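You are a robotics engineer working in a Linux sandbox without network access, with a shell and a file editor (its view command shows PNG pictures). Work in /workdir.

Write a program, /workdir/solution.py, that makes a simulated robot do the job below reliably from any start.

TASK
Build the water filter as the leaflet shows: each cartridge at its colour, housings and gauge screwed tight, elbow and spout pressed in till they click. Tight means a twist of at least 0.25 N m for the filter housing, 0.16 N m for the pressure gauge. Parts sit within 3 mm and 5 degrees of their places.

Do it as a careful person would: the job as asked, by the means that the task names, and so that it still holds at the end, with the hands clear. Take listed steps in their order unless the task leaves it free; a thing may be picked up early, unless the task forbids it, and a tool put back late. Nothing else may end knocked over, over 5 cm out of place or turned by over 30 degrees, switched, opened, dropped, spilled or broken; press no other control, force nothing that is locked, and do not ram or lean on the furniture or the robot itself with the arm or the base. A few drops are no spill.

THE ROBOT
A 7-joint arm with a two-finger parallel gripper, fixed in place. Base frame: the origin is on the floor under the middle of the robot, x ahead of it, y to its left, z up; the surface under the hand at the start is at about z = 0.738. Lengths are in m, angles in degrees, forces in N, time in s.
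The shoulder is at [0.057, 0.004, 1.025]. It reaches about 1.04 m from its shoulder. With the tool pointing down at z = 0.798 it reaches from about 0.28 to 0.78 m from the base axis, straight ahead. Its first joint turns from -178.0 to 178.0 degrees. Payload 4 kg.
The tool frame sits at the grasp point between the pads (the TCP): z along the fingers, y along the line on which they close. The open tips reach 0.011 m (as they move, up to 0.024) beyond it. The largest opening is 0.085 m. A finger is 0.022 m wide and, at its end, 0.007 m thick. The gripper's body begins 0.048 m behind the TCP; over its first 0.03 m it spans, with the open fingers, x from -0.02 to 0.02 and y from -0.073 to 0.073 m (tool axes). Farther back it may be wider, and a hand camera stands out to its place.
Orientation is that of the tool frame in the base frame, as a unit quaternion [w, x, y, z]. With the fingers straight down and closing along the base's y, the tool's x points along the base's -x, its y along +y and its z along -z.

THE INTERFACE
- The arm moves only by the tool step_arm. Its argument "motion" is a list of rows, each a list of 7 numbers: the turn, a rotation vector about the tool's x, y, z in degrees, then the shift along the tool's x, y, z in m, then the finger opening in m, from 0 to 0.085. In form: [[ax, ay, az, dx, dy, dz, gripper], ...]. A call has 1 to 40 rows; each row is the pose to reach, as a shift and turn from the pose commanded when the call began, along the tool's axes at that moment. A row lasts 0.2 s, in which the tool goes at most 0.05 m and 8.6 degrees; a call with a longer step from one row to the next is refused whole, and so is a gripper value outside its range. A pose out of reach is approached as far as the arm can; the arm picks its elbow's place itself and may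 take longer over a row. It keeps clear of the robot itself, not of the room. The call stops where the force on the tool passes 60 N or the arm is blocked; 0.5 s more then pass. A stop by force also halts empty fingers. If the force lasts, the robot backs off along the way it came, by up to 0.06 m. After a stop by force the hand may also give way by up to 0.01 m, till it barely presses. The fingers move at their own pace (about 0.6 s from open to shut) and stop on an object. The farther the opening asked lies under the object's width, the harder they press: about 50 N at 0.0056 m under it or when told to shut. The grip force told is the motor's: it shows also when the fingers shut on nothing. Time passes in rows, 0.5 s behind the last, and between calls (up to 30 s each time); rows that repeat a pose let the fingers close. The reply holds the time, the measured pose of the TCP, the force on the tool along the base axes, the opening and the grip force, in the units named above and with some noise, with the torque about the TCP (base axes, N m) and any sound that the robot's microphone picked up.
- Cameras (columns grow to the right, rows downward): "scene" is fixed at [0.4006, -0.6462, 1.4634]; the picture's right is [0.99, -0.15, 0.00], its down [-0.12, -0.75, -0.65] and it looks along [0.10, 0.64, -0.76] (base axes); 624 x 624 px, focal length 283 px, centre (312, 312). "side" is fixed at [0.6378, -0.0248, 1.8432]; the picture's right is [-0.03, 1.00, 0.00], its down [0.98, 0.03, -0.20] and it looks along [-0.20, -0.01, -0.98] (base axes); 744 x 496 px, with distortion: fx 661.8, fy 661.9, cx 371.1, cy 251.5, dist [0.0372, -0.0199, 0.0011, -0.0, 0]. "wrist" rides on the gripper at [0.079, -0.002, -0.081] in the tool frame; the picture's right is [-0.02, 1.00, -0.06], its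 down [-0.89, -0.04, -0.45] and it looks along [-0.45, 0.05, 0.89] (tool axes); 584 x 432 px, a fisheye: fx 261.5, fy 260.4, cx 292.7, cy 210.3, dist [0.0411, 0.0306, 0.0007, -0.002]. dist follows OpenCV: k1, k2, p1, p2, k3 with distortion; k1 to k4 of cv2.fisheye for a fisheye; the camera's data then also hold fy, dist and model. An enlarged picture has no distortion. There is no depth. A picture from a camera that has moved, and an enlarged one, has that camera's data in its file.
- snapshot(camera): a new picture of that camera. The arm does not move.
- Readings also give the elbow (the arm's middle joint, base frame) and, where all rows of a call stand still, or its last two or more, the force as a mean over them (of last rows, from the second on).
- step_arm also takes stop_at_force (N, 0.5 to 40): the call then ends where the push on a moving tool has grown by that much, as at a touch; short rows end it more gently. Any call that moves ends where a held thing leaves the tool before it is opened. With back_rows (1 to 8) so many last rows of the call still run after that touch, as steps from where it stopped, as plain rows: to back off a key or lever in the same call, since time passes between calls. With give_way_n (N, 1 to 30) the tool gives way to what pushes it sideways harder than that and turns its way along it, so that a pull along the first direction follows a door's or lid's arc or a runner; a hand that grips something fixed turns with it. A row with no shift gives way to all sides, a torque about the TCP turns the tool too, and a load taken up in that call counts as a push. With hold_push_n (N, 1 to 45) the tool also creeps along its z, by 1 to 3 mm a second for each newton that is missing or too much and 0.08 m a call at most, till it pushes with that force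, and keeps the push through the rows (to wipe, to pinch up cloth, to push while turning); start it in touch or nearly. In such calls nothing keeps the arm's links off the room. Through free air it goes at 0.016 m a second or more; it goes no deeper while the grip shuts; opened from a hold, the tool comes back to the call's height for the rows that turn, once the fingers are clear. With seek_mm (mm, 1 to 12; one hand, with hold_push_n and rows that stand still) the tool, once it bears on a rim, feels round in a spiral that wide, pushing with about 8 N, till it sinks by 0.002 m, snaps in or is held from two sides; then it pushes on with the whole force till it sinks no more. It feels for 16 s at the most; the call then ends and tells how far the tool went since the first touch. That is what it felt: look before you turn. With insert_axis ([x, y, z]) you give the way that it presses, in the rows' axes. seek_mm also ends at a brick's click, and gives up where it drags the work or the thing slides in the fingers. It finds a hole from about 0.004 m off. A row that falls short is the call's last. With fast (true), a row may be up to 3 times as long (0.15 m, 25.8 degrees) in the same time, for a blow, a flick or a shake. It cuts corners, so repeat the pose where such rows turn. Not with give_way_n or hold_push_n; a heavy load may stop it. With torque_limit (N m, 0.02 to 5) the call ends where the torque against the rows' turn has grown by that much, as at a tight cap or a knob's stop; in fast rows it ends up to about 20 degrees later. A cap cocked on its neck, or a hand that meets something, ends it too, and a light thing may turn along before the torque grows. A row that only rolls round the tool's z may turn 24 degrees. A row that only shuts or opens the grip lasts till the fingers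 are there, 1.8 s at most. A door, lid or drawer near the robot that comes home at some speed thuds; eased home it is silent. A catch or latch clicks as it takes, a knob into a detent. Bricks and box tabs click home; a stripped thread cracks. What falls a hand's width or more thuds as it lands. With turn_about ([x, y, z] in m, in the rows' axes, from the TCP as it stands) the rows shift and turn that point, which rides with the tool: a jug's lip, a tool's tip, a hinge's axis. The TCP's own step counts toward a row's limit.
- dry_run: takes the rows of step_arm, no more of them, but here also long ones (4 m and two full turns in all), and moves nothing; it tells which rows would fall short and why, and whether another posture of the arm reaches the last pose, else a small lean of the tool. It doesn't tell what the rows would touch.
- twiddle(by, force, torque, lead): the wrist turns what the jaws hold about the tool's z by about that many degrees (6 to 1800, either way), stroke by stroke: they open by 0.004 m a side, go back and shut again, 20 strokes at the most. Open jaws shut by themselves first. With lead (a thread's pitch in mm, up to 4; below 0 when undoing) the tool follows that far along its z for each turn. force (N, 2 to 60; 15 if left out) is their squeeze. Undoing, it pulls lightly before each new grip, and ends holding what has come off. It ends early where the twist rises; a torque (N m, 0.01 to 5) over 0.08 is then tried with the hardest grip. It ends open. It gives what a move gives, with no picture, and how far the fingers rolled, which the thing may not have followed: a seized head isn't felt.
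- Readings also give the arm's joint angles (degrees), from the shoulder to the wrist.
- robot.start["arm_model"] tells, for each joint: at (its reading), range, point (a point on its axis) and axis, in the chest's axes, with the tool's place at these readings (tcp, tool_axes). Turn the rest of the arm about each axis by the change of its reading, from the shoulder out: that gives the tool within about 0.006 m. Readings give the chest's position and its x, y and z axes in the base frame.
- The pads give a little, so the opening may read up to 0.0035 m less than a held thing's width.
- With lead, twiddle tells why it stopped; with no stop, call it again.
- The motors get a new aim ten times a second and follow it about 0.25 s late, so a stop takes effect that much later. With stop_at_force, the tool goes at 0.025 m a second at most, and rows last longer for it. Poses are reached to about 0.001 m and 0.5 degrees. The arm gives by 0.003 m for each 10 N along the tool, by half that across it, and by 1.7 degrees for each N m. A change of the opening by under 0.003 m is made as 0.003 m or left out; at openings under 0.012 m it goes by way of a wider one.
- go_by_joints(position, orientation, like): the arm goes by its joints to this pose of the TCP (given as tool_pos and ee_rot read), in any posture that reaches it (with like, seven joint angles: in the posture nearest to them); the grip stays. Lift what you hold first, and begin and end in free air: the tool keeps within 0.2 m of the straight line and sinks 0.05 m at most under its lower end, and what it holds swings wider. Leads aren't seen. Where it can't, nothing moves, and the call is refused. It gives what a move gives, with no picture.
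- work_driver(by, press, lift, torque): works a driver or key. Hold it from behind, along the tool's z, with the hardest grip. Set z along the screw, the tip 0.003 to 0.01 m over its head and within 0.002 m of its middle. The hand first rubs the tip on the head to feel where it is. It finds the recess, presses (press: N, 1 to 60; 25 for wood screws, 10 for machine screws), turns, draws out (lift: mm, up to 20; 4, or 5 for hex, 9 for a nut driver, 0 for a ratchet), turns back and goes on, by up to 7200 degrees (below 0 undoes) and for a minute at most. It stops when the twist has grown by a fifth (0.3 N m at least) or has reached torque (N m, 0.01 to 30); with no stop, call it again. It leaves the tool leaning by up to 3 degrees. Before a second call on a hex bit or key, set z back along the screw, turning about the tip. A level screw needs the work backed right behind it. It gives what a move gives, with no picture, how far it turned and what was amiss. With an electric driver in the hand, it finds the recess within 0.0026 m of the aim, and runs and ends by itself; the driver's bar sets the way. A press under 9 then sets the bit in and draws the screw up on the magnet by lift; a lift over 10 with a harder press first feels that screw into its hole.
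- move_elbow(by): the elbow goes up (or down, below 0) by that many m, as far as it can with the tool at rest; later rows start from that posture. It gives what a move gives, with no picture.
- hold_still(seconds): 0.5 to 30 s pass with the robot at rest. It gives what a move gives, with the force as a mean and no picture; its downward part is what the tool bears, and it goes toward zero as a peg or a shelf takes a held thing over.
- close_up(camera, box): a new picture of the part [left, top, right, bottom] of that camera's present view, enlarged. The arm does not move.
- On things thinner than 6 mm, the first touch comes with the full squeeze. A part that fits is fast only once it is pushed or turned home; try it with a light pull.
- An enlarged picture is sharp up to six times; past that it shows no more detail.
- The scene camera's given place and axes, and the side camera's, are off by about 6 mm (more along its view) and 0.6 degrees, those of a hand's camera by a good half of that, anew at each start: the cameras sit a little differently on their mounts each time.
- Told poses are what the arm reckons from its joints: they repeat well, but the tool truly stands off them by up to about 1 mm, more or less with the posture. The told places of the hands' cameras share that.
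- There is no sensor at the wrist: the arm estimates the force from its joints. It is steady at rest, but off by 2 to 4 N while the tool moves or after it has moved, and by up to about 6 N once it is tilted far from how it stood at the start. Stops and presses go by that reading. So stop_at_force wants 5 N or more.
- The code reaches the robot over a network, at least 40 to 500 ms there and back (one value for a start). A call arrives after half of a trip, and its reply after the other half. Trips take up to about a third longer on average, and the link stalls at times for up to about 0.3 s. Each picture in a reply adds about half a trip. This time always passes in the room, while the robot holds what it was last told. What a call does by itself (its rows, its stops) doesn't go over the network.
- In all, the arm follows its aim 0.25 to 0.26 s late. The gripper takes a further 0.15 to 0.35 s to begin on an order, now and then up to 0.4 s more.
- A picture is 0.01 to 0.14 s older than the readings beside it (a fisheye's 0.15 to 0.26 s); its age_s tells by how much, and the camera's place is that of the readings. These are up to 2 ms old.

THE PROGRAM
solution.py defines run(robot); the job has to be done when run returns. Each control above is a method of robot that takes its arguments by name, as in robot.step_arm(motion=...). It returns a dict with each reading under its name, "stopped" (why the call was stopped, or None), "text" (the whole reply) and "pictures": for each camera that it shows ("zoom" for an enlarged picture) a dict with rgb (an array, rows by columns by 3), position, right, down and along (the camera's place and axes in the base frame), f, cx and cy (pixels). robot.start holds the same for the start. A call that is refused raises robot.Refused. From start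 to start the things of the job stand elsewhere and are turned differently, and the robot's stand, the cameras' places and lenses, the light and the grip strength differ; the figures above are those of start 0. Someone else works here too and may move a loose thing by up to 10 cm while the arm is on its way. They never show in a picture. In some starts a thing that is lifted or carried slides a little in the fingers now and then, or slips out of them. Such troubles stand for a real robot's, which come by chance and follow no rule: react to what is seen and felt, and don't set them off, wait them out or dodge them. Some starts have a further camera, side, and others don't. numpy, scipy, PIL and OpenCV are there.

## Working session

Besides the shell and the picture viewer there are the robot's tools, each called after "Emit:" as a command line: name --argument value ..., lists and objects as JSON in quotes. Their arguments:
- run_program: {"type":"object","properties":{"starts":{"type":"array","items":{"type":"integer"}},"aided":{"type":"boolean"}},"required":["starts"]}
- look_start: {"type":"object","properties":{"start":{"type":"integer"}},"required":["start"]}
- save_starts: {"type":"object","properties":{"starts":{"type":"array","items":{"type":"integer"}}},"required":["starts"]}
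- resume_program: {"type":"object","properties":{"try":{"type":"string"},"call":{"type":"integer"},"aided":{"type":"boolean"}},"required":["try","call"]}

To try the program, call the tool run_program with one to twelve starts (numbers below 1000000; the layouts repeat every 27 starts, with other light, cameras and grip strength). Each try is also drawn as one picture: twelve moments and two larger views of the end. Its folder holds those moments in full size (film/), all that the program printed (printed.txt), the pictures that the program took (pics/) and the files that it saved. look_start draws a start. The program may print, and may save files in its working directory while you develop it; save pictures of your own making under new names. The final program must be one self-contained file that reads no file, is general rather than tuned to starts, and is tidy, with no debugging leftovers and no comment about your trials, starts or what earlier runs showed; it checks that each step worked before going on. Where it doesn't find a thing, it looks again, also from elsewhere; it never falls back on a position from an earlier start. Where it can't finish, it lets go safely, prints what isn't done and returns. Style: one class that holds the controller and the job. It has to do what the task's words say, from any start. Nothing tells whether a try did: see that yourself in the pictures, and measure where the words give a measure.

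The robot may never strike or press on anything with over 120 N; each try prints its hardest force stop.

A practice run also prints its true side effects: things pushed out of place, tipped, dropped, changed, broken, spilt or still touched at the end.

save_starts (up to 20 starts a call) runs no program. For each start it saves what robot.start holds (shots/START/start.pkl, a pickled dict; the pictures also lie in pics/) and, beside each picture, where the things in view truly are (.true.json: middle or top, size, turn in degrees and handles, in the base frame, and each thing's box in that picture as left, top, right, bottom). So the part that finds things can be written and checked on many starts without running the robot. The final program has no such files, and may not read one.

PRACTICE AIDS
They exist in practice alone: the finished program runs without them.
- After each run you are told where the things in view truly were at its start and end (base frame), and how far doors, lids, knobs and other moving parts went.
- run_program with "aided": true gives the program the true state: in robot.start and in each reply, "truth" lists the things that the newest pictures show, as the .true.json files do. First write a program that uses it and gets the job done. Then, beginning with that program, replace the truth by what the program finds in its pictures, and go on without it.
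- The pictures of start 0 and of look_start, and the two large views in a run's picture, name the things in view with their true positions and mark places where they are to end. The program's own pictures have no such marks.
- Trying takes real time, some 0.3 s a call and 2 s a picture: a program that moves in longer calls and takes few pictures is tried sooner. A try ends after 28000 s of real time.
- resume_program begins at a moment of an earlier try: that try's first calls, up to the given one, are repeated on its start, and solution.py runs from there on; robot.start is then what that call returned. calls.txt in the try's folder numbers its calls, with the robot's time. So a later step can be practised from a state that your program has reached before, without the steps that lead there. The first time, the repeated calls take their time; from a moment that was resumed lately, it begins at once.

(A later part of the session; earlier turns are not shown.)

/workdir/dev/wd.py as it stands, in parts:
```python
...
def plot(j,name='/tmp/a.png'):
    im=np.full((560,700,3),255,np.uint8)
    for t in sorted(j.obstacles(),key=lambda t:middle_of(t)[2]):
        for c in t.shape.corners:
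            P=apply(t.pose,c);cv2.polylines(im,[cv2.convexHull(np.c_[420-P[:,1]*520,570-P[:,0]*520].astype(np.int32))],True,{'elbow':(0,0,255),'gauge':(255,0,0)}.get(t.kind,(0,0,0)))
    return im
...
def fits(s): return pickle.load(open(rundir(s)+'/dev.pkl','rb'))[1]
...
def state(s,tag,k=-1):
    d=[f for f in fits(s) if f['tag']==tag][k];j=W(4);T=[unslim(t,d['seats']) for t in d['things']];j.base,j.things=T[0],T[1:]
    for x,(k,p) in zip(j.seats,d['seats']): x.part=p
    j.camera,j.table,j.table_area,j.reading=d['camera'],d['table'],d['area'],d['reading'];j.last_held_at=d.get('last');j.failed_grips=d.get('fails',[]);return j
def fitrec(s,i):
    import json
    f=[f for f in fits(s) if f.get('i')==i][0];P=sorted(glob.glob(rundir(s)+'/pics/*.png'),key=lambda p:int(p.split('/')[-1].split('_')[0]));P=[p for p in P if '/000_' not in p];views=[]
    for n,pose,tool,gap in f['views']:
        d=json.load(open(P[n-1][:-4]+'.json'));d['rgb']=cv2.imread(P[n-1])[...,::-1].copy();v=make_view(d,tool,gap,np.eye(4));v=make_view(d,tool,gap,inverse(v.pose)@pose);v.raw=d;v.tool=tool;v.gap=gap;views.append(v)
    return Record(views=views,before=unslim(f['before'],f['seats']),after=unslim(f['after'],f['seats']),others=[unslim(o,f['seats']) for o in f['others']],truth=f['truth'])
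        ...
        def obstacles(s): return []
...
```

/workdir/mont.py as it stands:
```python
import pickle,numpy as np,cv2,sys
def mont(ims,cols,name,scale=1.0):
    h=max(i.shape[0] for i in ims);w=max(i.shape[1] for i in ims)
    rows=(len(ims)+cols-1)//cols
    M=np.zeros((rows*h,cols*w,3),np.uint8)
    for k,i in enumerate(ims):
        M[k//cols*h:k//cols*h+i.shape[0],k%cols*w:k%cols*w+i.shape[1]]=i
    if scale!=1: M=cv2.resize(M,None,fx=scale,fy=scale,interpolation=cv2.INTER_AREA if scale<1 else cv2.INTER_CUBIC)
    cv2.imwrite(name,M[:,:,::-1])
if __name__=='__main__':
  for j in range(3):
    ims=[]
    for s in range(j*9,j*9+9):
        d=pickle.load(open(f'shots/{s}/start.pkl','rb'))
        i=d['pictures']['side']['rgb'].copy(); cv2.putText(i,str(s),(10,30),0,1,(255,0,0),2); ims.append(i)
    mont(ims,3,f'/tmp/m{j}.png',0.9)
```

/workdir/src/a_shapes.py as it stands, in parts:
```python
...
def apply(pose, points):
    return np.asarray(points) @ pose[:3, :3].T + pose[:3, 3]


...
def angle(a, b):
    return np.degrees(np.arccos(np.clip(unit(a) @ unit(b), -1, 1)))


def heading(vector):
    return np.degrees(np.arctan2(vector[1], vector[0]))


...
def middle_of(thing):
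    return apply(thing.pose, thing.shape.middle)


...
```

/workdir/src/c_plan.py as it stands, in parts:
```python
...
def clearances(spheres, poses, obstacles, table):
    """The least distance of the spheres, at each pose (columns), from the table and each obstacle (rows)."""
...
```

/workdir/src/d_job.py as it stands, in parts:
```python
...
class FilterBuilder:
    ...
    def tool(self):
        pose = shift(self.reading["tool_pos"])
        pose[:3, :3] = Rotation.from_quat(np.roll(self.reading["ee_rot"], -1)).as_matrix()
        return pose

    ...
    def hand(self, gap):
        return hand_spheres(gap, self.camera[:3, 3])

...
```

```bash
cd /workdir && cat dev/wd.py; cat ov.py; sed -n 1,199p src/a_shapes.py
```

```text
from dv import *
exec(compile(open('/workdir/src/d_job.py').read(),'/workdir/src/d_job.py','exec'))
def W(s):
    j=FilterBuilder.__new__(FilterBuilder);vars(j).update(pickle.load(open(f'/workdir/dev/world{s}.pkl','rb')))
    for t in [j.base]+j.things: t.shape=make_thing(t.kind,t.pose,t.scale).shape
    j.failed_grips=[];j.mirages=[];j.held=None;j.last_held_at=None
    return j
def why(j,p):
    print(p.kind,'at',(middle_of(p)*1e3).astype(int),'r',round(norm((middle_of(p)-SHOULDER)[:2]),2),'tilt',round(angle(p.pose[:3,2],Z)),'axis rel',round(wrap(heading(p.pose[:,2])-heading(middle_of(p)-SHOULDER))),'low',round((apply(p.pose,p.shape.cloud)[:,2].min()-j.table)*1e3,1),
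      [(o.kind,int(distance_to(o,apply(p.pose,p.shape.skin)).min()*1e3)) for o in j.obstacles(but=p) if distance_to(o,apply(p.pose,p.shape.skin)).min()<.1])
    G=[j.plan_take(p,g) for g in grips_on(p,j.table)];seat=j.seat_for(p);SB=j.side_berths(p)
    for lean in sorted({g.family[0] for g in G}):
        H=[g for g in G if g.family[0]==lean];ok=[g for g in H if g.cost<np.inf]
        print('  ',lean,len(H),'reach',sum(g.joints is not None for g in H),'ok',len(ok),[(g.family[1],round(g.cost,1),round(j.plan_put(p,g.local,g.width,[j.seat_berth(seat)]).cost,1),round(j.plan_put(p,g.local,g.width,SB).cost,1)) for g in sorted(ok,key=lambda g:g.cost)[:2]],end='')
        R=[g for g in H if g.joints is not None]
        if R and not ok:
            O=j.obstacles(but=p)+[p];C=[clearances(j.hand(g.width+.007),[g.tool@shift(-b*Z) for b in (0,.012,.025,.045)],O,j.table).min(1) for g in R];c=max(C,key=min)
            print([(n,round(x*1e3,1)) for n,x in zip(['table']+[o.kind for o in O],c) if x<.002],end='')
        print()
def plot(j,name='/tmp/a.png'):
    im=np.full((560,700,3),255,np.uint8)
    for t in sorted(j.obstacles(),key=lambda t:middle_of(t)[2]):
        for c in t.shape.corners:
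            P=apply(t.pose,c);cv2.polylines(im,[cv2.convexHull(np.c_[420-P[:,1]*520,570-P[:,0]*520].astype(np.int32))],True,{'elbow':(0,0,255),'gauge':(255,0,0)}.get(t.kind,(0,0,0)))
    return im
def rundir(s): return sorted(glob.glob((f'/workdir/runs/*_start{s}' if '_' not in str(s) else f'/workdir/runs/{s}')+'/dev.pkl'))[-1][:-8]
def fits(s): return pickle.load(open(rundir(s)+'/dev.pkl','rb'))[1]
def unslim(t,seats=()):
    x=make_thing(*t)
    if x.kind=='base':
        size=MM*x.scale;x.shape=make_shape(SHAPES['base']+[(None,apply(p,c*size)/size) for k,p in seats if p is not None for _,c in SHAPES[k]],x.scale)
    return x
def state(s,tag,k=-1):
    d=[f for f in fits(s) if f['tag']==tag][k];j=W(4);T=[unslim(t,d['seats']) for t in d['things']];j.base,j.things=T[0],T[1:]
    for x,(k,p) in zip(j.seats,d['seats']): x.part=p
    j.camera,j.table,j.table_area,j.reading=d['camera'],d['table'],d['area'],d['reading'];j.last_held_at=d.get('last');j.failed_grips=d.get('fails',[]);return j
def fitrec(s,i):
    import json
    f=[f for f in fits(s) if f.get('i')==i][0];P=sorted(glob.glob(rundir(s)+'/pics/*.png'),key=lambda p:int(p.split('/')[-1].split('_')[0]));P=[p for p in P if '/000_' not in p];views=[]
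    for n,pose,tool,gap in f['views']:
        d=json.load(open(P[n-1][:-4]+'.json'));d['rgb']=cv2.imread(P[n-1])[...,::-1].copy();v=make_view(d,tool,gap,np.eye(4));v=make_view(d,tool,gap,inverse(v.pose)@pose);v.raw=d;v.tool=tool;v.gap=gap;views.append(v)
    return Record(views=views,before=unslim(f['before'],f['seats']),after=unslim(f['after'],f['seats']),others=[unslim(o,f['seats']) for o in f['others']],truth=f['truth'])
def survey(s,k):
    import json
    f=[f for f in fits(s) if f['tag']=='prestock'][k];j=state(s,'prestock',k);P=sorted(glob.glob(rundir(s)+'/pics/*.png'),key=lambda p:int(p.split('/')[-1].split('_')[0]));P=[p for p in P if '/000_' not in p];views=[]
    for n,pose,tool,gap in f['views']:
        d=json.load(open(P[n-1][:-4]+'.json'));d['rgb']=cv2.imread(P[n-1])[...,::-1].copy();v=make_view(d,tool,gap,np.eye(4));v=make_view(d,tool,gap,inverse(v.pose)@pose);v.raw=d;v.tool=tool;v.gap=gap;views.append(v)
    return j,views,{x['name']+str(x['centre']):x for x in f['truth']}
def remeasure(r):
    v=r.views[0];b=r.before
    class J(FilterBuilder):
        tool=v.tool;gap=v.gap
        def picture(s,*a): return v
        def obstacles(s): return []
    j=J.__new__(J);j.held=changed(b,pose=inverse(v.tool)@b.pose);j.measure_load();return j.load()
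def sc(v,t): return round(fit([v],t,(1,)*6,()).score,2)
# ov.py RUN_GLOB [first last] -> /tmp/a.png
import sys,glob,pickle,cv2
from mont import mont
ims=[]
for a in sys.argv[1:]:
    s,*r=a.split(':');d=sorted(glob.glob(f'/workdir/runs/*_start{s}' if '_' not in s else f'/workdir/runs/{s}'))[-1];O=pickle.load(open(d+'/dev.pkl','rb'))[0]
    if r: O=O[int(r[0]):int(r[-1])+1 or None]
    ims+=[cv2.imdecode(o,1) for o in O]
mont(ims,min(7,len(ims)),'/tmp/a.png')
"""Assembles the three-stage water filter.

Every thing is modelled as a few convex solids. The same solids serve as outlines to find it in the
pictures of the wrist camera and as obstacles when grips and paths are chosen.
"""
from functools import lru_cache, partial
from itertools import islice, product
from types import SimpleNamespace as Record

import cv2
import numpy as np
from scipy.sparse.csgraph import dijkstra
from scipy.spatial.transform import Rotation

MM = 0.001
X, Y, Z = np.eye(3)
SHOULDER = np.array([0.06, 0, 1.025])


# ---------------------------------------------------------------------------------------------- poses

def turn(axis, degrees):
    """The 4 x 4 pose that turns about an axis through the origin."""
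    pose = np.eye(4)
    pose[:3, :3] = cv2.Rodrigues(np.asarray(axis, float) * np.radians(degrees))[0]
    return pose


def shift(vector):
    pose = np.eye(4)
    pose[:3, 3] = vector
    return pose


def inverse(pose):
    return np.linalg.inv(pose)


def apply(pose, points):
    return np.asarray(points) @ pose[:3, :3].T + pose[:3, 3]


def norm(vectors):
    return np.linalg.norm(vectors, axis=-1)


def unit(vectors):
    return vectors / (norm(vectors)[..., None] + 1e-12)


def angle(a, b):
    return np.degrees(np.arccos(np.clip(unit(a) @ unit(b), -1, 1)))


def heading(vector):
    return np.degrees(np.arctan2(vector[1], vector[0]))


def wrap(degrees):
    return (degrees + 180) % 360 - 180


def rotation_vector(pose):
    return Rotation.from_matrix(pose[:3, :3]).as_rotvec(degrees=True)


def changed(record, **fields):
    return Record(**{**vars(record), **fields})


# ---------------------------------------------------------------------------------------------- shapes

# Every solid is bounded by planes with these normals; the last is that of the leaflet's page.
FACES = np.array([(turn(Z, a) @ turn(Y, e))[:3, 0] for a in range(0, 360, 15) for e in (-45, 0, 45)]
                 + [Z, -Z, -turn(X, -30)[:3, 1]])
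CIRCLE = np.array([turn(Z, a)[:3, 0] for a in np.arange(0, 360, 7.5)])


def lathe(*profile, at=(0, 0)):
    """Corner points of a round solid from its (radius, height) pairs."""
    return np.vstack([radius * CIRCLE + (*at, height) for radius, height in profile])


def box(xs, ys, zs):
    return np.array(list(product(xs, ys, zs)), float)


def rod(start, end, radius, across):
    """Corner points of a cylinder that juts 1 mm past both ends; `across` is any direction square to it."""
    along = unit(np.subtract(end, start))
    rim = radius * CIRCLE[::3, :2] @ [across, np.cross(along, across)]
    return np.vstack([rim + start - along, rim + end + along])


# Nominal sizes in mm. The whole kit is larger or smaller by one factor, which is measured on the base.
BOSSES = [(-100, 35), (0, 35), (100, 35)]
LABELS = [(x, -3, 34.2) for x, _ in BOSSES]
PORTS = {"elbow": (-128, -45.2), "gauge": (-50, -45.2), "spout": (128, -45.2)}
PLATE_TOP, PORT_TOP, BLOCK_TOP, REST_TOP = 34, 51, 26, 17
BLOCK_HOLES = [(0, -85), (0, 0), (0, 85)]
NECK = [(0, 0, 57), (0, 0, 129.5), (0, -4.8, 142.6), (0, -17, 151), (0, -29, 153), (0, -45.4, 151.8),
        (0, -54.5, 143.6), (0, -56, 130), (0, -56, 118.5)]

# Each solid has a material; a solid without one is an obstacle whose outline isn't looked for.
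SHAPES = {
    "base": [("plate", box((-159.5, 159.5), (-74.8, 74.8), (5.5, 32.2)))]
    + [(None, lathe((24.1, PLATE_TOP), (24.1, 49), (22.4, PORT_TOP), at=at)) for at in BOSSES]
    + [(None, lathe((5.5, PORT_TOP), (4.3, 59.5), at=at)) for at in BOSSES]
    + [("hole", lathe((20.2, PORT_TOP), at=at)) for at in BOSSES]
    + [("label", box((x - 17, x + 17), (y - 4.5, y + 4.5), (z,))) for x, y, z in LABELS]
    + [(material, lathe((11.1, 35.5), (11.1, 51.5), at=at))
       for material, at in zip(("blue", "brass", None), PORTS.values())]
    + [("hole", lathe((radius, PORT_TOP), at=at)) for radius, at in zip((5.4, 5.1, 4.8), PORTS.values())],
    "ring": [("red", lathe((27.5, 0), (28.9, 1), (28.9, 3), (27.5, 4))), ("not red", lathe((24.4, 2)))],
    "cartridge": [("core", lathe((17.3, 0), (18.9, 1.3), (18.9, 98.7), (17.3, 100))),
                  ("hole", lathe((6.5, 0.7))), ("hole", lathe((6.5, 99.3)))],
    "housing": [("collar", lathe((28.3, 0), (28.3, 18))), (None, lathe((26.8, 18), (26.8, 102))),
                ("blue", lathe((26.8, 102), (26.8, 109.2), (20.8, 115))),
                ("blue", np.vstack([box((-19.5, 19.5), (-5.6, 5.6), (114, 128)), box((-17.5, 17.5), (-4.6, 4.6), [130])]))],
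    "gauge": [("steel", lathe((18, 22.2), (20.15, 24.2), (20.15, 38.7))), ("rim", lathe((20.15, 38.7))),
              ("dial", lathe((18.3, 38.9))), ("hole", lathe((1.8, 39))), ("back", lathe((18, 22.2))),
              ("brass", lathe((3.6, 0), (4.4, 1), (4.4, 14))), ("brass", lathe((8.5, 12.5), (8.5, 22.2)))],
    "elbow": [("blue", lathe((8.75, 15.5), (8.75, 41.8), (6, 44.6))), ("blue", lathe((4.5, 0), (4.5, 17))),
              ("barb", rod((-6, 0, 34.5), (-31, 0, 34.5), 4.3, Y))],
    "spout": [("chrome", lathe((9, 17), (9, 57), (6, 59))), ("chrome", lathe((4.4, 0), (4.4, 19)))]
    + [("chrome", rod(a, b, 4.45, X)) for a, b in zip(NECK, NECK[1:])],
    "block": [("wood", box((-30, 30), (-115, 115), (0, BLOCK_TOP)))]
    + [("hole", lathe((5.7, BLOCK_TOP), at=at)) for at in BLOCK_HOLES],
    "rest": [(None, box((-135, 135), (-21, 21), (0, REST_TOP)))],
    "leaflet": [("paper", np.array([(x, y, z) for x in (-210, 210) for y, z in ((-96, 0), (57, 265))], float)),
                (None, np.array([(x, y, z) for x in (-210, 210) for y, z in ((-96, 0), (57, 265), (96, 0))], float))],
}

PARTS = {"ring": 3, "cartridge": 3, "housing": 3, "gauge": 1, "elbow": 1, "spout": 1}
ROUND = ("ring", "cartridge", "housing", "gauge")

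# How a material's edge shows: the picture's channel and the sign of the step inward (0 for either).
BLUES = ("blue", "collar", "barb")
EDGES = {**dict.fromkeys(BLUES, ("navy", 1)), "brass": ("blue", -1), "red": ("red", 1), "not red": ("red", -1),
         "hole": ("light", -1), "dial": ("light", 1)}
EDGES_FROM_ABOVE = {**EDGES, **dict.fromkeys(BLUES, ("blue", 1)), "steel": ("light", 1), "back": ("light", 1)}
ANY_EDGE = ("rgb", 0)


def make_shape(solids, scale):
    corners = [points * MM * scale for _, points in solids]
    cloud = np.vstack(corners)
    middle = (cloud.min(0) + cloud.max(0)) / 2
    skin = [np.linspace(*np.split(points[::4 if len(points) > 12 else 1], 2), 6).reshape(-1, 3) for points in corners]
    return Record(materials=[material for material, _ in solids], corners=corners, cloud=cloud, skin=np.vstack(skin),
                  planes=np.array([(points @ FACES.T).max(0) for points in corners]),
                  middle=middle, half=cloud.max(0) - middle, radius=norm(cloud - middle).max())


@lru_cache(maxsize=None)
def shape_of(kind, scale):
    return make_shape(SHAPES[kind], scale)


def make_thing(kind, pose, scale):
    scale = 1.0 if kind in ("leaflet", "rest") else scale
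    tilt = {"ring": 3, "spout": 3, "gauge": 2, "elbow": 1.5, "housing": 0.7}.get(kind, 0.3)
    return Record(kind=kind, pose=pose, scale=scale, shape=shape_of(kind, scale), score=0.0, hint=0.6,
                  slack=(5, 5, 1.5, tilt, tilt, 10))


def middle_of(thing):
    return apply(thing.pose, thing.shape.middle)


def distance_to(thing, points):
    """How far each point lies outside the thing; below zero inside it."""
    heights = apply(inverse(thing.pose), points) @ FACES.T
    return np.min([(heights - planes).max(-1) for planes in thing.shape.planes], axis=0)


def pierce(shape, points, eye, margin):
    """For the lines from points to an eye, how far along each one leaves each solid; -inf where it misses."""
    slope = (unit(eye - points) @ FACES.T + 1e-9).astype(np.float32)[:, None]
    reach = (shape.planes + margin - (points @ FACES.T)[:, None]).astype(np.float32) / slope
    enters = np.where(slope < 0, reach, -np.inf).max(-1)
    leaves = np.where(slope > 0, reach, np.inf).min(-1)
    return np.where(enters < np.minimum(leaves, norm(eye - points)[:, None]), leaves, -np.inf)


def tip_reach(gap):
    """How far the finger tips stand beyond the TCP at an opening."""
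    return np.sqrt(0.05715 ** 2 - (gap / 2 - 0.00585) ** 2) - 0.0335


def finger_solids(gap):
    """Corner points, in the tool frame, of the parts of the gripper that the wrist camera sees."""
    half, tip = gap / 2 / MM, tip_reach(gap) / MM
    joint = box((-13.5, 13.5), (half + 1, half + 31), (tip - 57, tip - 38))
    finger = [box((-11, 11), (half, half + 7.5), (tip - 38, tip)),
              np.vstack([box((-8, 8), (half + 7, half + 13), (tip - 38, tip - 22)), joint]),
              np.vstack([joint, box((-19.5, 19.5), (5, 72), (-95, -72))])]
    palm = [box((-38, 38), (0, 42), (-110, -70)), box((-20, 20), (0, 25), (-70, -54))]
    return [points * (1, side, 1) * MM for points in finger + palm for side in (1, -1)]
```

```bash
cd /workdir && ./lg 31 425 445; echo; ./lg 31 560 576; echo ; ./lg 50 462 478; echo; ./lg 50 1325 1341; echo; ./lg 48 1395 1405
```

```text
 426.7 .go_b [ 78 36 0 88 25 52 -30] p [264.6 502.2 889.8] F [-0.8 0.4 -0.5] Tz -0.15 g 85.2 
 428.1 #20 exam ring sc 0.84 moved [ 0.2 0.0 -0.6] [ 1.1 -0.0 3.1] err [-0.1 -0.0 -0.1] tilt 0.7/0
 428.1 plan ring 4 2.7 ((0, 0), 0) 0.7s
 431.3 .step [ 0.0 0.0 0.0 0.0 0.0 0.0 30.0] p [264.7 502.2 889.7] F [-0.8 0.3 -0.5] Tz -0.15 g 30.8 
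 433.9 .go_b [ 58 51 -1 73 0 54 -20] p [359.9 507.6 800.6] F [-1.0 0.9 0.3] Tz 0.02 g 30.4 
 435.4 #22 refit ring sc 0.86 moved [-0.3 -0.1 -0.2] [-0.0 -0.1 -0.1] err [-0.4 -0.2 -0.3] tilt 0.7/0
 437.8 .step [-0.0 0.0 0.0 -0.4 -0.1 5.1 14.1] p [359.6 507.3 795.7] F [-0.2 1.4 0.2] Tz 0.0 g 13.6 
 440.4 .step [ 0.0 0.0 0.0 0.0 -0.0 42.2 14.1] {'saf': 8} p [359.5 507.9 772.6] F [-1.0 0.9 0.0] Tz -0.09 g 13.6 STOP stopped in row 8: the force on the tool changed by as much a 
 440.4 SETBACK RuntimeError: the fingers met something on their way to the ring < f mount_next mount_next take reach_for
 443.5 .step [ 0.0 0.0 0.0 0.0 0.0 0.0 23.6] p [359.6 507.6 772.5] F [-0.1 1.2 -0.8] Tz -0.09 g 23.6 

 560.1 .go_b [ 78 36 0 88 25 52 -30] p [264.3 503.2 889.6] F [ 0.3 1.1 -0.8] Tz -0.16 g 84.8 
 561.6 #23 exam ring sc 0.88 moved [ 0.5 -0.3 -0.1] [1.8 0.2 0.8] err [ 0.0 -0.3 0.1] tilt 0.7/0
 561.6 plan ring 4 4.2 ((0, 0), 0) 0.7s
 564.7 .step [ 0.0 0.0 0.0 0.0 0.0 0.0 30.0] p [264.5 503.0 889.2] F [ 0.4 1.2 -0.8] Tz -0.17 g 30.4 
 567.3 .go_b [58 51 0 72 0 55 -8] p [365.0 512.0 800.8] F [-0.7 1.1 -0.7] Tz -0.14 g 30.4 
 568.8 #25 refit ring sc 0.86 moved [ 0.1 0.2 -0.3] [ 0.0 -0.1 -0.1] err [ 0.1 -0.1 -0.2] tilt 0.7/0
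 571.1 .step [-0.0 0.1 0.0 0.1 -0.1 5.2 14.1] p [364.3 511.8 795.3] F [-0.3 0.2 -0.5] Tz -0.18 g 14.4 
 573.6 .step [ 0.0 -0.0 0.0 0.0 -0.0 42.2 14.1] {'saf': 8} p [364.7 512.6 772.5] F [-1.3 0.5 -0.5] Tz -0.02 g 14.4 STOP stopped in row 8: the force on the tool changed by as much a 
 573.6 SETBACK RuntimeError: the fingers met something on their way to the ring < f mount_next mount_next take reach_for

 463.5 .go_b [-27 39 0 75 -22 61 23] p [ 624.4 -169.4 922.3] F [ 0.7 2.3 -1.6] Tz -0.12 g 49.7 
 464.6 #47 exam housing sc 0.85 moved [-0.1 -0.3 2.2] [ 0.2 0.1 -0.0] err [ 0.8 0.8 -0.8] tilt 90.3/91
 464.6 plan housing 17 2.3 ((4, 180), 60) 1.2s
 467.7 .step [ 0.0 0.0 0.0 0.0 0.0 0.0 70.3] p [ 624.5 -169.1 922.1] F [ 0.8 2.1 -1.7] Tz -0.13 g 70.9 
 472.1 .go_b [-24 44 2 92 -46 32 90] p [ 651.0 -159.4 821.5] F [-0.6 4.7 17.2] Tz -0.22 g 70.9 
 473.2 #49 refit housing sc 0.87 moved [ 0.5 0.1 -0.1] [-0.1 0.0 -0.0] err [ 1.3 0.9 -0.9] tilt 90.3/91
 474.2 .step [-0.0 -0.0 0.1 0.4 0.0 5.4 70.3] p [ 651.3 -160.1 820.8] F [-7.1 4.0 24.7] Tz -0.26 g 70.9 
 475.4 .step [ 0.0 -0.0 0.0 0.0 0.0 40.0 70.3] {'saf': 8} p [ 655.1 -160.1 821.5] F [-1.7 1.6 3.9] Tz -0.04 g 70.9 STOP stopped in row 3: the force on the tool changed by as much a 
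 475.4 SETBACK RuntimeError: the fingers met something on their way to the housing < f mount_next mount_next take reach_for

1327.4 .go_b [-27 49 0 56 11 79 -11] p [ 559.2 -330.7 913.8] F [ 0.3 -1.2 0.6] Tz -0.16 g 60.5 
1328.5 #98 exam elbow sc 0.81 moved [ 0.0 -0.9 0.8] [-0.9 -0.4 -1.1] err [ 0.5 0.0 -1.0] tilt 89.5/90 yaw 92.3/92.0
1328.5 plan elbow 45 6.5 ((7, 0), 75) 1.6s
1331.7 .step [ 0.0 0.0 0.0 0.0 0.0 0.0 30.0] p [ 558.9 -330.9 913.8] F [ 0.2 -1.4 0.3] Tz -0.18 g 29.6 
1334.7 .go_b [-32 66 0 39 8 86 32] p [ 565.0 -369.5 804.3] F [-0.2 -0.4 1.5] Tz 0.15 g 29.6 
1335.8 #100 refit elbow sc 0.74 moved [-0.6 0.2 -0.1] [-0.0 -0.0 0.0] err [-0.1 0.2 -1.1] tilt 89.5/90 yaw 92.3/92.0
1337.3 .step [ 0.0 -0.0 0.0 -0.5 -0.2 5.2 25.4] p [ 562.9 -369.3 799.3] F [ 2.3 -0.4 0.9] Tz 0.18 g 25.6 
1339.3 .step [-0.0 0.0 -0.0 0.0 -0.0 40.0 25.4] {'saf': 8} p [ 557.8 -370.2 780.0] F [ 1.0 -1.0 1.0] Tz 0.02 g 25.6 STOP stopped in row 7: the force on the tool changed by as much a 
1339.3 SETBACK RuntimeError: the fingers met something on their way to the elbow < f mount_next mount_next take reach_for

1396.9 .go_b [ 12 46 0 91 -13 21 0] p [669.0 162.8 794.1] F [ 1.2 2.9 -1.1] Tz -0.01 g 30.8 
1400.5 .go_b [ 14 46 2 120 -39 -32 10] p [632.9 17.8 790.1] F [ 2.5 2.3 -0.1] Tz -0.25 g 30.8 
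1401.7 #102 refit elbow sc 0.86 moved [-0.4 1.6 -0.1] [0.0 0.3 0.0] err [-1.1 0.5 0.6] tilt 89.8/90 yaw -107.7/-108.0
1402.8 .step [ 0.2 0.0 -0.2 -0.6 -1.2 4.5 31.0] p [636.0 18.7 786.8] F [1.0 2.8 2.5] Tz -0.03 g 30.8 
1403.9 .step [ 0.0 -0.0 0.0 0.0 -0.0 40.0 31.0] {'saf': 8} p [636.3 18.4 786.6] F [0.9 1.1 1.4] Tz -0.08 g 30.8 STOP stopped in row 2: the force on the tool changed by as much a 
1403.9 SETBACK RuntimeError: the fingers met something on their way to the elbow < f mount_next mount_next take reach_for
```

```bash
cd /workdir && ./lg 45 1008 1023; echo; ./lg 45 1420 1433; echo; ./lg 50 876 888; grep -c REFUSED runs/026*/log.txt; grep -c '\.go_b' runs/026*/log.txt
```

```text
1020.9 .go_b [ 63 34 9 136 -129 -83 -11] p [ 312.8 -50.2 1018.8] F [-2.3 2.7 0.4] Tz 0.29 g 50.8 
1020.9 REFUSED go_by_joints it found no way there; nothing moved [ 63.3 4.4 12.5 135.1 -144.0 -112.0 -5.8]
1020.9 REFUSED go_by_joints it found no way there; nothing moved [ 63.5 19.2 11.0 135.8 -136.8 -97.8 -8.9]
1020.9 SETBACK RuntimeError: a move was refused: it found no way there; nothing moved < swing f call _answer swing f call _answer swing f call _answer f mount_next mount_next put hover travel swing swing swing

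1421.4 .step [0.0 0.0 0.0 0.0 0.0 0.0 0.0] p [543.6 29.8 781.5] F [1.1 0.8 0.6] Tz 0.01 g 36.8 
1423.2 .step [ -0.1 0.2 0.2 17.8 -0.2 -30.4 0.0] p [543.8 30.4 816.3] F [2.0 0.8 0.4] Tz -0.07 g 36.8 
1424.5 #99 load gauge sc 0.66 moved [0.5 0.2 0.4] [-0.0 -0.4 0.1] err [0.4 0.0 0.4] tilt 90.7/90
1429.6 .go_b [ -9 27 0 120 113 -22 -75] p [544.2 30.7 866.4] F [ 2.2 0.8 -0.8] Tz 0.11 g 36.8 
1429.6 REFUSED go_by_joints it found no way there; nothing moved [ -9.1 27.2 -0.0 97.6 30.7 43.9 -69.1]
1429.6 REFUSED go_by_joints it found no way there; nothing moved [ -9.1 27.2 0.1 105.6 59.7 20.5 -71.4]
1432.0 .go_b [ -9 27 0 115 96 -7 -75] p [626.8 -53.0 905.2] F [0.3 2.7 0.2] Tz -0.18 g 36.8 
1432.0 REFUSED go_by_joints it found no way there; nothing moved [ -9.1 27.2 0.1 105.6 59.7 20.5 -71.4]
1432.0 SETBACK RuntimeError: a move was refused: it found no way there; nothing moved < swing f call _answer swing f call _answer swing f call _answer f mount_next mount_next put hover travel swing swing swing

 877.8 .step [ 0.0 0.0 0.0 0.0 0.0 40.0 70.3] {'saf': 8} p [ 403.7 -214.9 771.0] F [ 0.6 2.0 -0.5] Tz -0.04 g 70.5 
 879.5 .step [0.0 0.0 0.0 0.0 0.0 0.0 0.0] p [ 403.9 -215.1 771.1] F [-0.7 1.3 -1.0] Tz -0.03 g 56.8 
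 881.1 .step [ -0.1 -0.0 -0.3 17.5 -0.4 -30.6 0.0] p [ 403.9 -214.9 806.4] F [ 0.5 1.6 -2.6] Tz -0.14 g 56.8 
 882.2 #75 load housing sc 0.79 moved [ 0.0 -0.0 -0.4] [0.2 0.3 0.0] err [ 1.4 0.9 -0.7] tilt 90.2/91
 884.8 .go_b [-53 24 -1 130 109 -27 -52] p [ 403.4 -216.6 856.5] F [-0.3 2.0 -1.3] Tz -0.2 g 56.8 
 884.8 REFUSED go_by_joints it found no way there; nothing moved [-45.1 26.2 0.0 110.4 24.7 27.5 -56.6]
 887.1 .go_b [-49 25 0 123 81 -9 -55] p [ 425.2 -360.3 882.4] F [-0.8 2.2 -2.0] Tz -0.2 g 56.8 
 887.1 REFUSED go_by_joints it found no way there; nothing moved [-45.1 26.2 0.0 110.4 24.7 27.5 -56.6]
 887.1 REFUSED go_by_joints it found no way there; nothing moved [-46.7 25.8 0.1 114.9 44.7 14.6 -56.3]
 887.1 SETBACK RuntimeError: a move was refused: it found no way there; nothing moved < swing f call _answer swing f call _answer swing f call _answer f mount_next mount_next put hover travel swing swing swing
runs/026_start31/log.txt:3
runs/026_start36/log.txt:3
runs/026_start39/log.txt:1
runs/026_start45/log.txt:13
runs/026_start46/log.txt:4
runs/026_start48/log.txt:6
runs/026_start49/log.txt:7
runs/026_start50/log.txt:13
runs/026_start31/log.txt:224
runs/026_start36/log.txt:139
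runs/026_start39/log.txt:159
runs/026_start45/log.txt:216
runs/026_start46/log.txt:148
runs/026_start48/log.txt:223
runs/026_start49/log.txt:190
runs/026_start50/log.txt:218
```

```bash
cd /workdir && ls runs/026_start31 runs/026_start31/film; cat > /tmp/t.py <<'E'
import sys;sys.path.insert(0,'/workdir/dev')
from wd import *
from mont import mont
ims=[]
for s,ks in ((31,None),(50,None),(48,None)):
    F=[f for f in fits(s) if f['tag']=='setback']
    for k,f in enumerate(F):
        if round(f['t']) in (440,574,475,1339,1404):
            j=state(s,'setback',k);O=j.obstacles()
            c=clearances(j.hand(j.gap),[j.tool],O,j.table)[:,0]
            print(s,f['t'],[(n,round(x*1e3,1)) for n,x in zip(['table']+[o.kind for o in O],c) if x<.03], 'x',j.tool[:3,0].round(2),'z',j.tool[:3,2].round(2),j.joints)
            im=plot(j);S=j.hand(j.gap);P=apply(j.tool,S[:,:3])
            for p,r in zip(P,S[:,3]): cv2.circle(im,(int(420-p[1]*520),int(570-p[0]*520)),int(r*520),(0,160,0))
            ims.append(im)
mont(ims,3,'/tmp/a.png',.7)
E
./py /tmp/t.py
```

```text
runs/026_start31:
calls.txt
dev.pkl
film
film.png
log.txt
pics
printed.txt
solution.py

runs/026_start31/film:
00_0s.png
01_60s.png
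02_122s.png
03_232s.png
04_328s.png
05_552s.png
06_760s.png
07_1107s.png
08_1294s.png
09_1596s.png
10_1867s.png
11_2199s.png
31 440.4 [('table', np.float64(17.4)), ('rest', np.float64(0.6)), ('ring', np.float64(14.4))] x [0.78 0.62 0.01] z [ 0.    0.01 -1.  ] [ 58.7  53.6  -1.   74.3   0.7  51.5 -21. ]
31 573.6 [('table', np.float64(17.3)), ('rest', np.float64(0.4)), ('cartridge', np.float64(22.6)), ('ring', np.float64(14.2))] x [0.63 0.78 0.01] z [ 0.    0.02 -1.  ] [58.6 54.2 -0.7 72.8  0.3 52.2 -8.1]
50 475.4 [('housing', np.float64(22.9))] x [0.8  0.39 0.45] z [ 0.42  0.18 -0.89] [-22.3  44.5   4.2  91.8 -45.1  32.9  87. ]
50 1339.3 [('table', np.float64(21.3)), ('block', np.float64(3.7)), ('elbow', np.float64(7.9))] x [ 0.97  0.04 -0.25] z [-0.25 -0.01 -0.97] [-32.8  67.2  -0.4  43.1   8.7  81.9  32.8]
48 1403.9 [('table', np.float64(29.6)), ('base', np.float64(6.3)), ('elbow', np.float64(17.5))] x [ 0.68 -0.22  0.7 ] z [ 0.66 -0.22 -0.72] [ 14.4  46.6   2.3 119.8 -39.2 -32.1  10.3]
```

View /tmp/a.png

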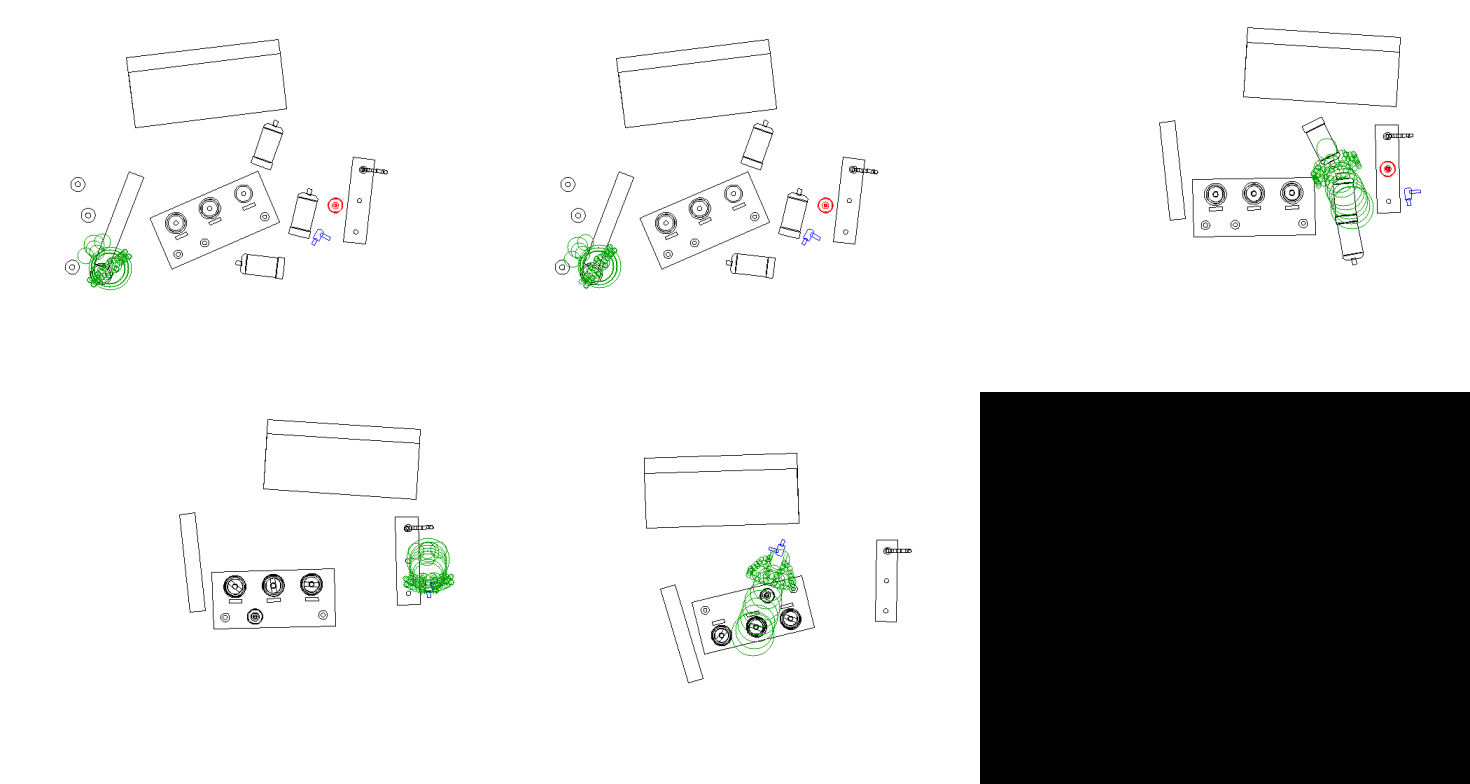

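```bash
cd /workdir && cat > /tmp/t.py <<'E'
import sys;sys.path.insert(0,'/workdir/dev')
from wd import *
from mont import mont
ims=[]
for i in (47,49,98,100):
    r=fitrec(50,i)
    if i in (47,98):
        for x in r.truth:
            if any(k in x['name'] for k in ('housing','block','rack','holder','stand')): print(i,x['name'],x['centre'],x.get('size'),x['tilt'],x['yaw'])
        for o in r.others+[r.after]: print('   ',o.kind,middle_of(o).round(4),round(heading(o.pose[:,0]),1),round(angle(o.pose[:3,2],Z)),o.scale)
    ims+=[cv2.resize(r.views[-1].raw['rgb'],(450,450))]
import glob
for f in sorted(glob.glob('/workdir/runs/026_start50/film/*.png')): print(f)
mont(ims,4,'/tmp/a.png',.8)
E
./py /tmp/t.py; ./lg 50 | grep stock | cut -c1-500 | head -4
```

```text
47 filter housing [0.436, -0.211, 0.764] [0.06, 0.06, 0.138] 91 -170.0
47 filter housing [0.589, -0.205, 0.803] [0.06, 0.06, 0.138] 0 -62.0
47 filter housing [0.699, -0.136, 0.764] [0.06, 0.06, 0.138] 91 -153.0
47 fitting block [0.631, -0.313, 0.748] [0.063, 0.242, 0.027] 0 -89.0
    base [0.5274 0.0546 0.8071] -89.0 0 1.0499304801005651
    leaflet [ 0.9109 -0.1317  0.87  ] -93.7 0 1.0
    block [ 0.6321 -0.3127  0.7462] -88.5 0 1.0499304801005651
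    housing [ 0.4365 -0.2097  0.7617] 4.1 90 1.0499304801005651
    housing [ 0.5533 -0.1943  0.7628] 95.2 90 1.0499304801005651
    rest [0.6271 0.2784 0.7419] -173.9 0 1.0
    elbow [ 0.556  -0.3811  0.7406] 93.4 90 1.0499304801005651
    spout [ 0.7228 -0.342   0.8221] 1.8 5 1.0499304801005651
    gauge [ 0.6319 -0.3126  0.7675] -88.1 0 1.0499304801005651
    housing [ 0.6998 -0.1352  0.7632] -151.0 90 1.0499304801005651
98 filter housing [0.567, -0.05, 0.843] [0.06, 0.06, 0.138] 0 101.0
98 filter housing [0.564, 0.055, 0.843] [0.06, 0.06, 0.138] 0 -173.0
98 filter housing [0.562, 0.16, 0.843] [0.06, 0.06, 0.138] 0 -19.0
98 fitting block [0.631, -0.313, 0.748] [0.063, 0.242, 0.027] 0 -89.0
    base [0.5275 0.0557 0.8253] -88.5 0 1.0499304801005651
    rest [0.6271 0.2784 0.7419] -173.9 0 1.0
    leaflet [ 0.9113 -0.1313  0.8709] -93.8 0 1.0
    block [ 0.6321 -0.3127  0.7461] 91.4 0 1.0499304801005651
    spout [ 0.7228 -0.3429  0.8209] 1.6 4 1.0499304801005651
    elbow [ 0.5555 -0.382   0.741 ] 92.3 90 1.0499304801005651
/workdir/runs/026_start50/film/00_0s.png
/workdir/runs/026_start50/film/01_47s.png
/workdir/runs/026_start50/film/02_146s.png
/workdir/runs/026_start50/film/03_209s.png
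/workdir/runs/026_start50/film/04_291s.png
/workdir/runs/026_start50/film/05_405s.png
/workdir/runs/026_start50/film/06_625s.png
/workdir/runs/026_start50/film/07_855s.png
/workdir/runs/026_start50/film/08_1057s.png
/workdir/runs/026_start50/film/09_1241s.png
/workdir/runs/026_start50/film/10_1526s.png
/workdir/runs/026_start50/film/11_1729s.png
  59.0 stock 2s leaf:0.41/0.86@[ 910 -131  869]t0
 103.0 stock 33s leaf:0.41/0.87@[ 910 -131  870]t0 bloc:0.42/0.55@[ 632 -312  746]t0 hous:0.53/0.72@[ 699 -134  761]t90 hous:0.56/0.68@[ 436 -209  761]t90 hous:0.42/0.35@[ 553 -194  762]t90 cart:0.61/0.83@[782 248 785]t0 cart:0.75/0.74@[617 392 785]t0 cart:0.89/0.67@[469 351 785]t0 ring:0.64/0.56@[713 287 750]t1 ring:0.68/0.52@[
 530.6 stock 30s rest:0.60/0.00@[627 278 741]t0 leaf:0.41/0.80@[ 911 -131  870]t0 bloc:0.43/0.50@[ 632 -312  746]t0 hous:0.56/0.69@[ 436 -209  761]t90 hous:0.53/0.67@[ 699 -134  761]t91 hous:0.36/0.61@[ 590 -204  801]t0 elbo:0.83/0.66@[ 555 -381  740]t90 spou:0.60/0.62@[ 722 -342  821]t4 gaug:0.60/0.58@[ 631 -312  767]t1
 963.3 stock 27s rest:0.60/0.00@[627 278 741]t0 leaf:0.41/0.84@[ 911 -131  870]t0 bloc:0.44/0.57@[ 632 -312  746]t0 hous:0.58/0.66@[746 145 762]t91 elbo:0.83/0.64@[ 555 -381  740]t90 spou:0.60/0.57@[ 722 -342  820]t4 gaug:0.60/0.60@[ 631 -312  767]t1
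```

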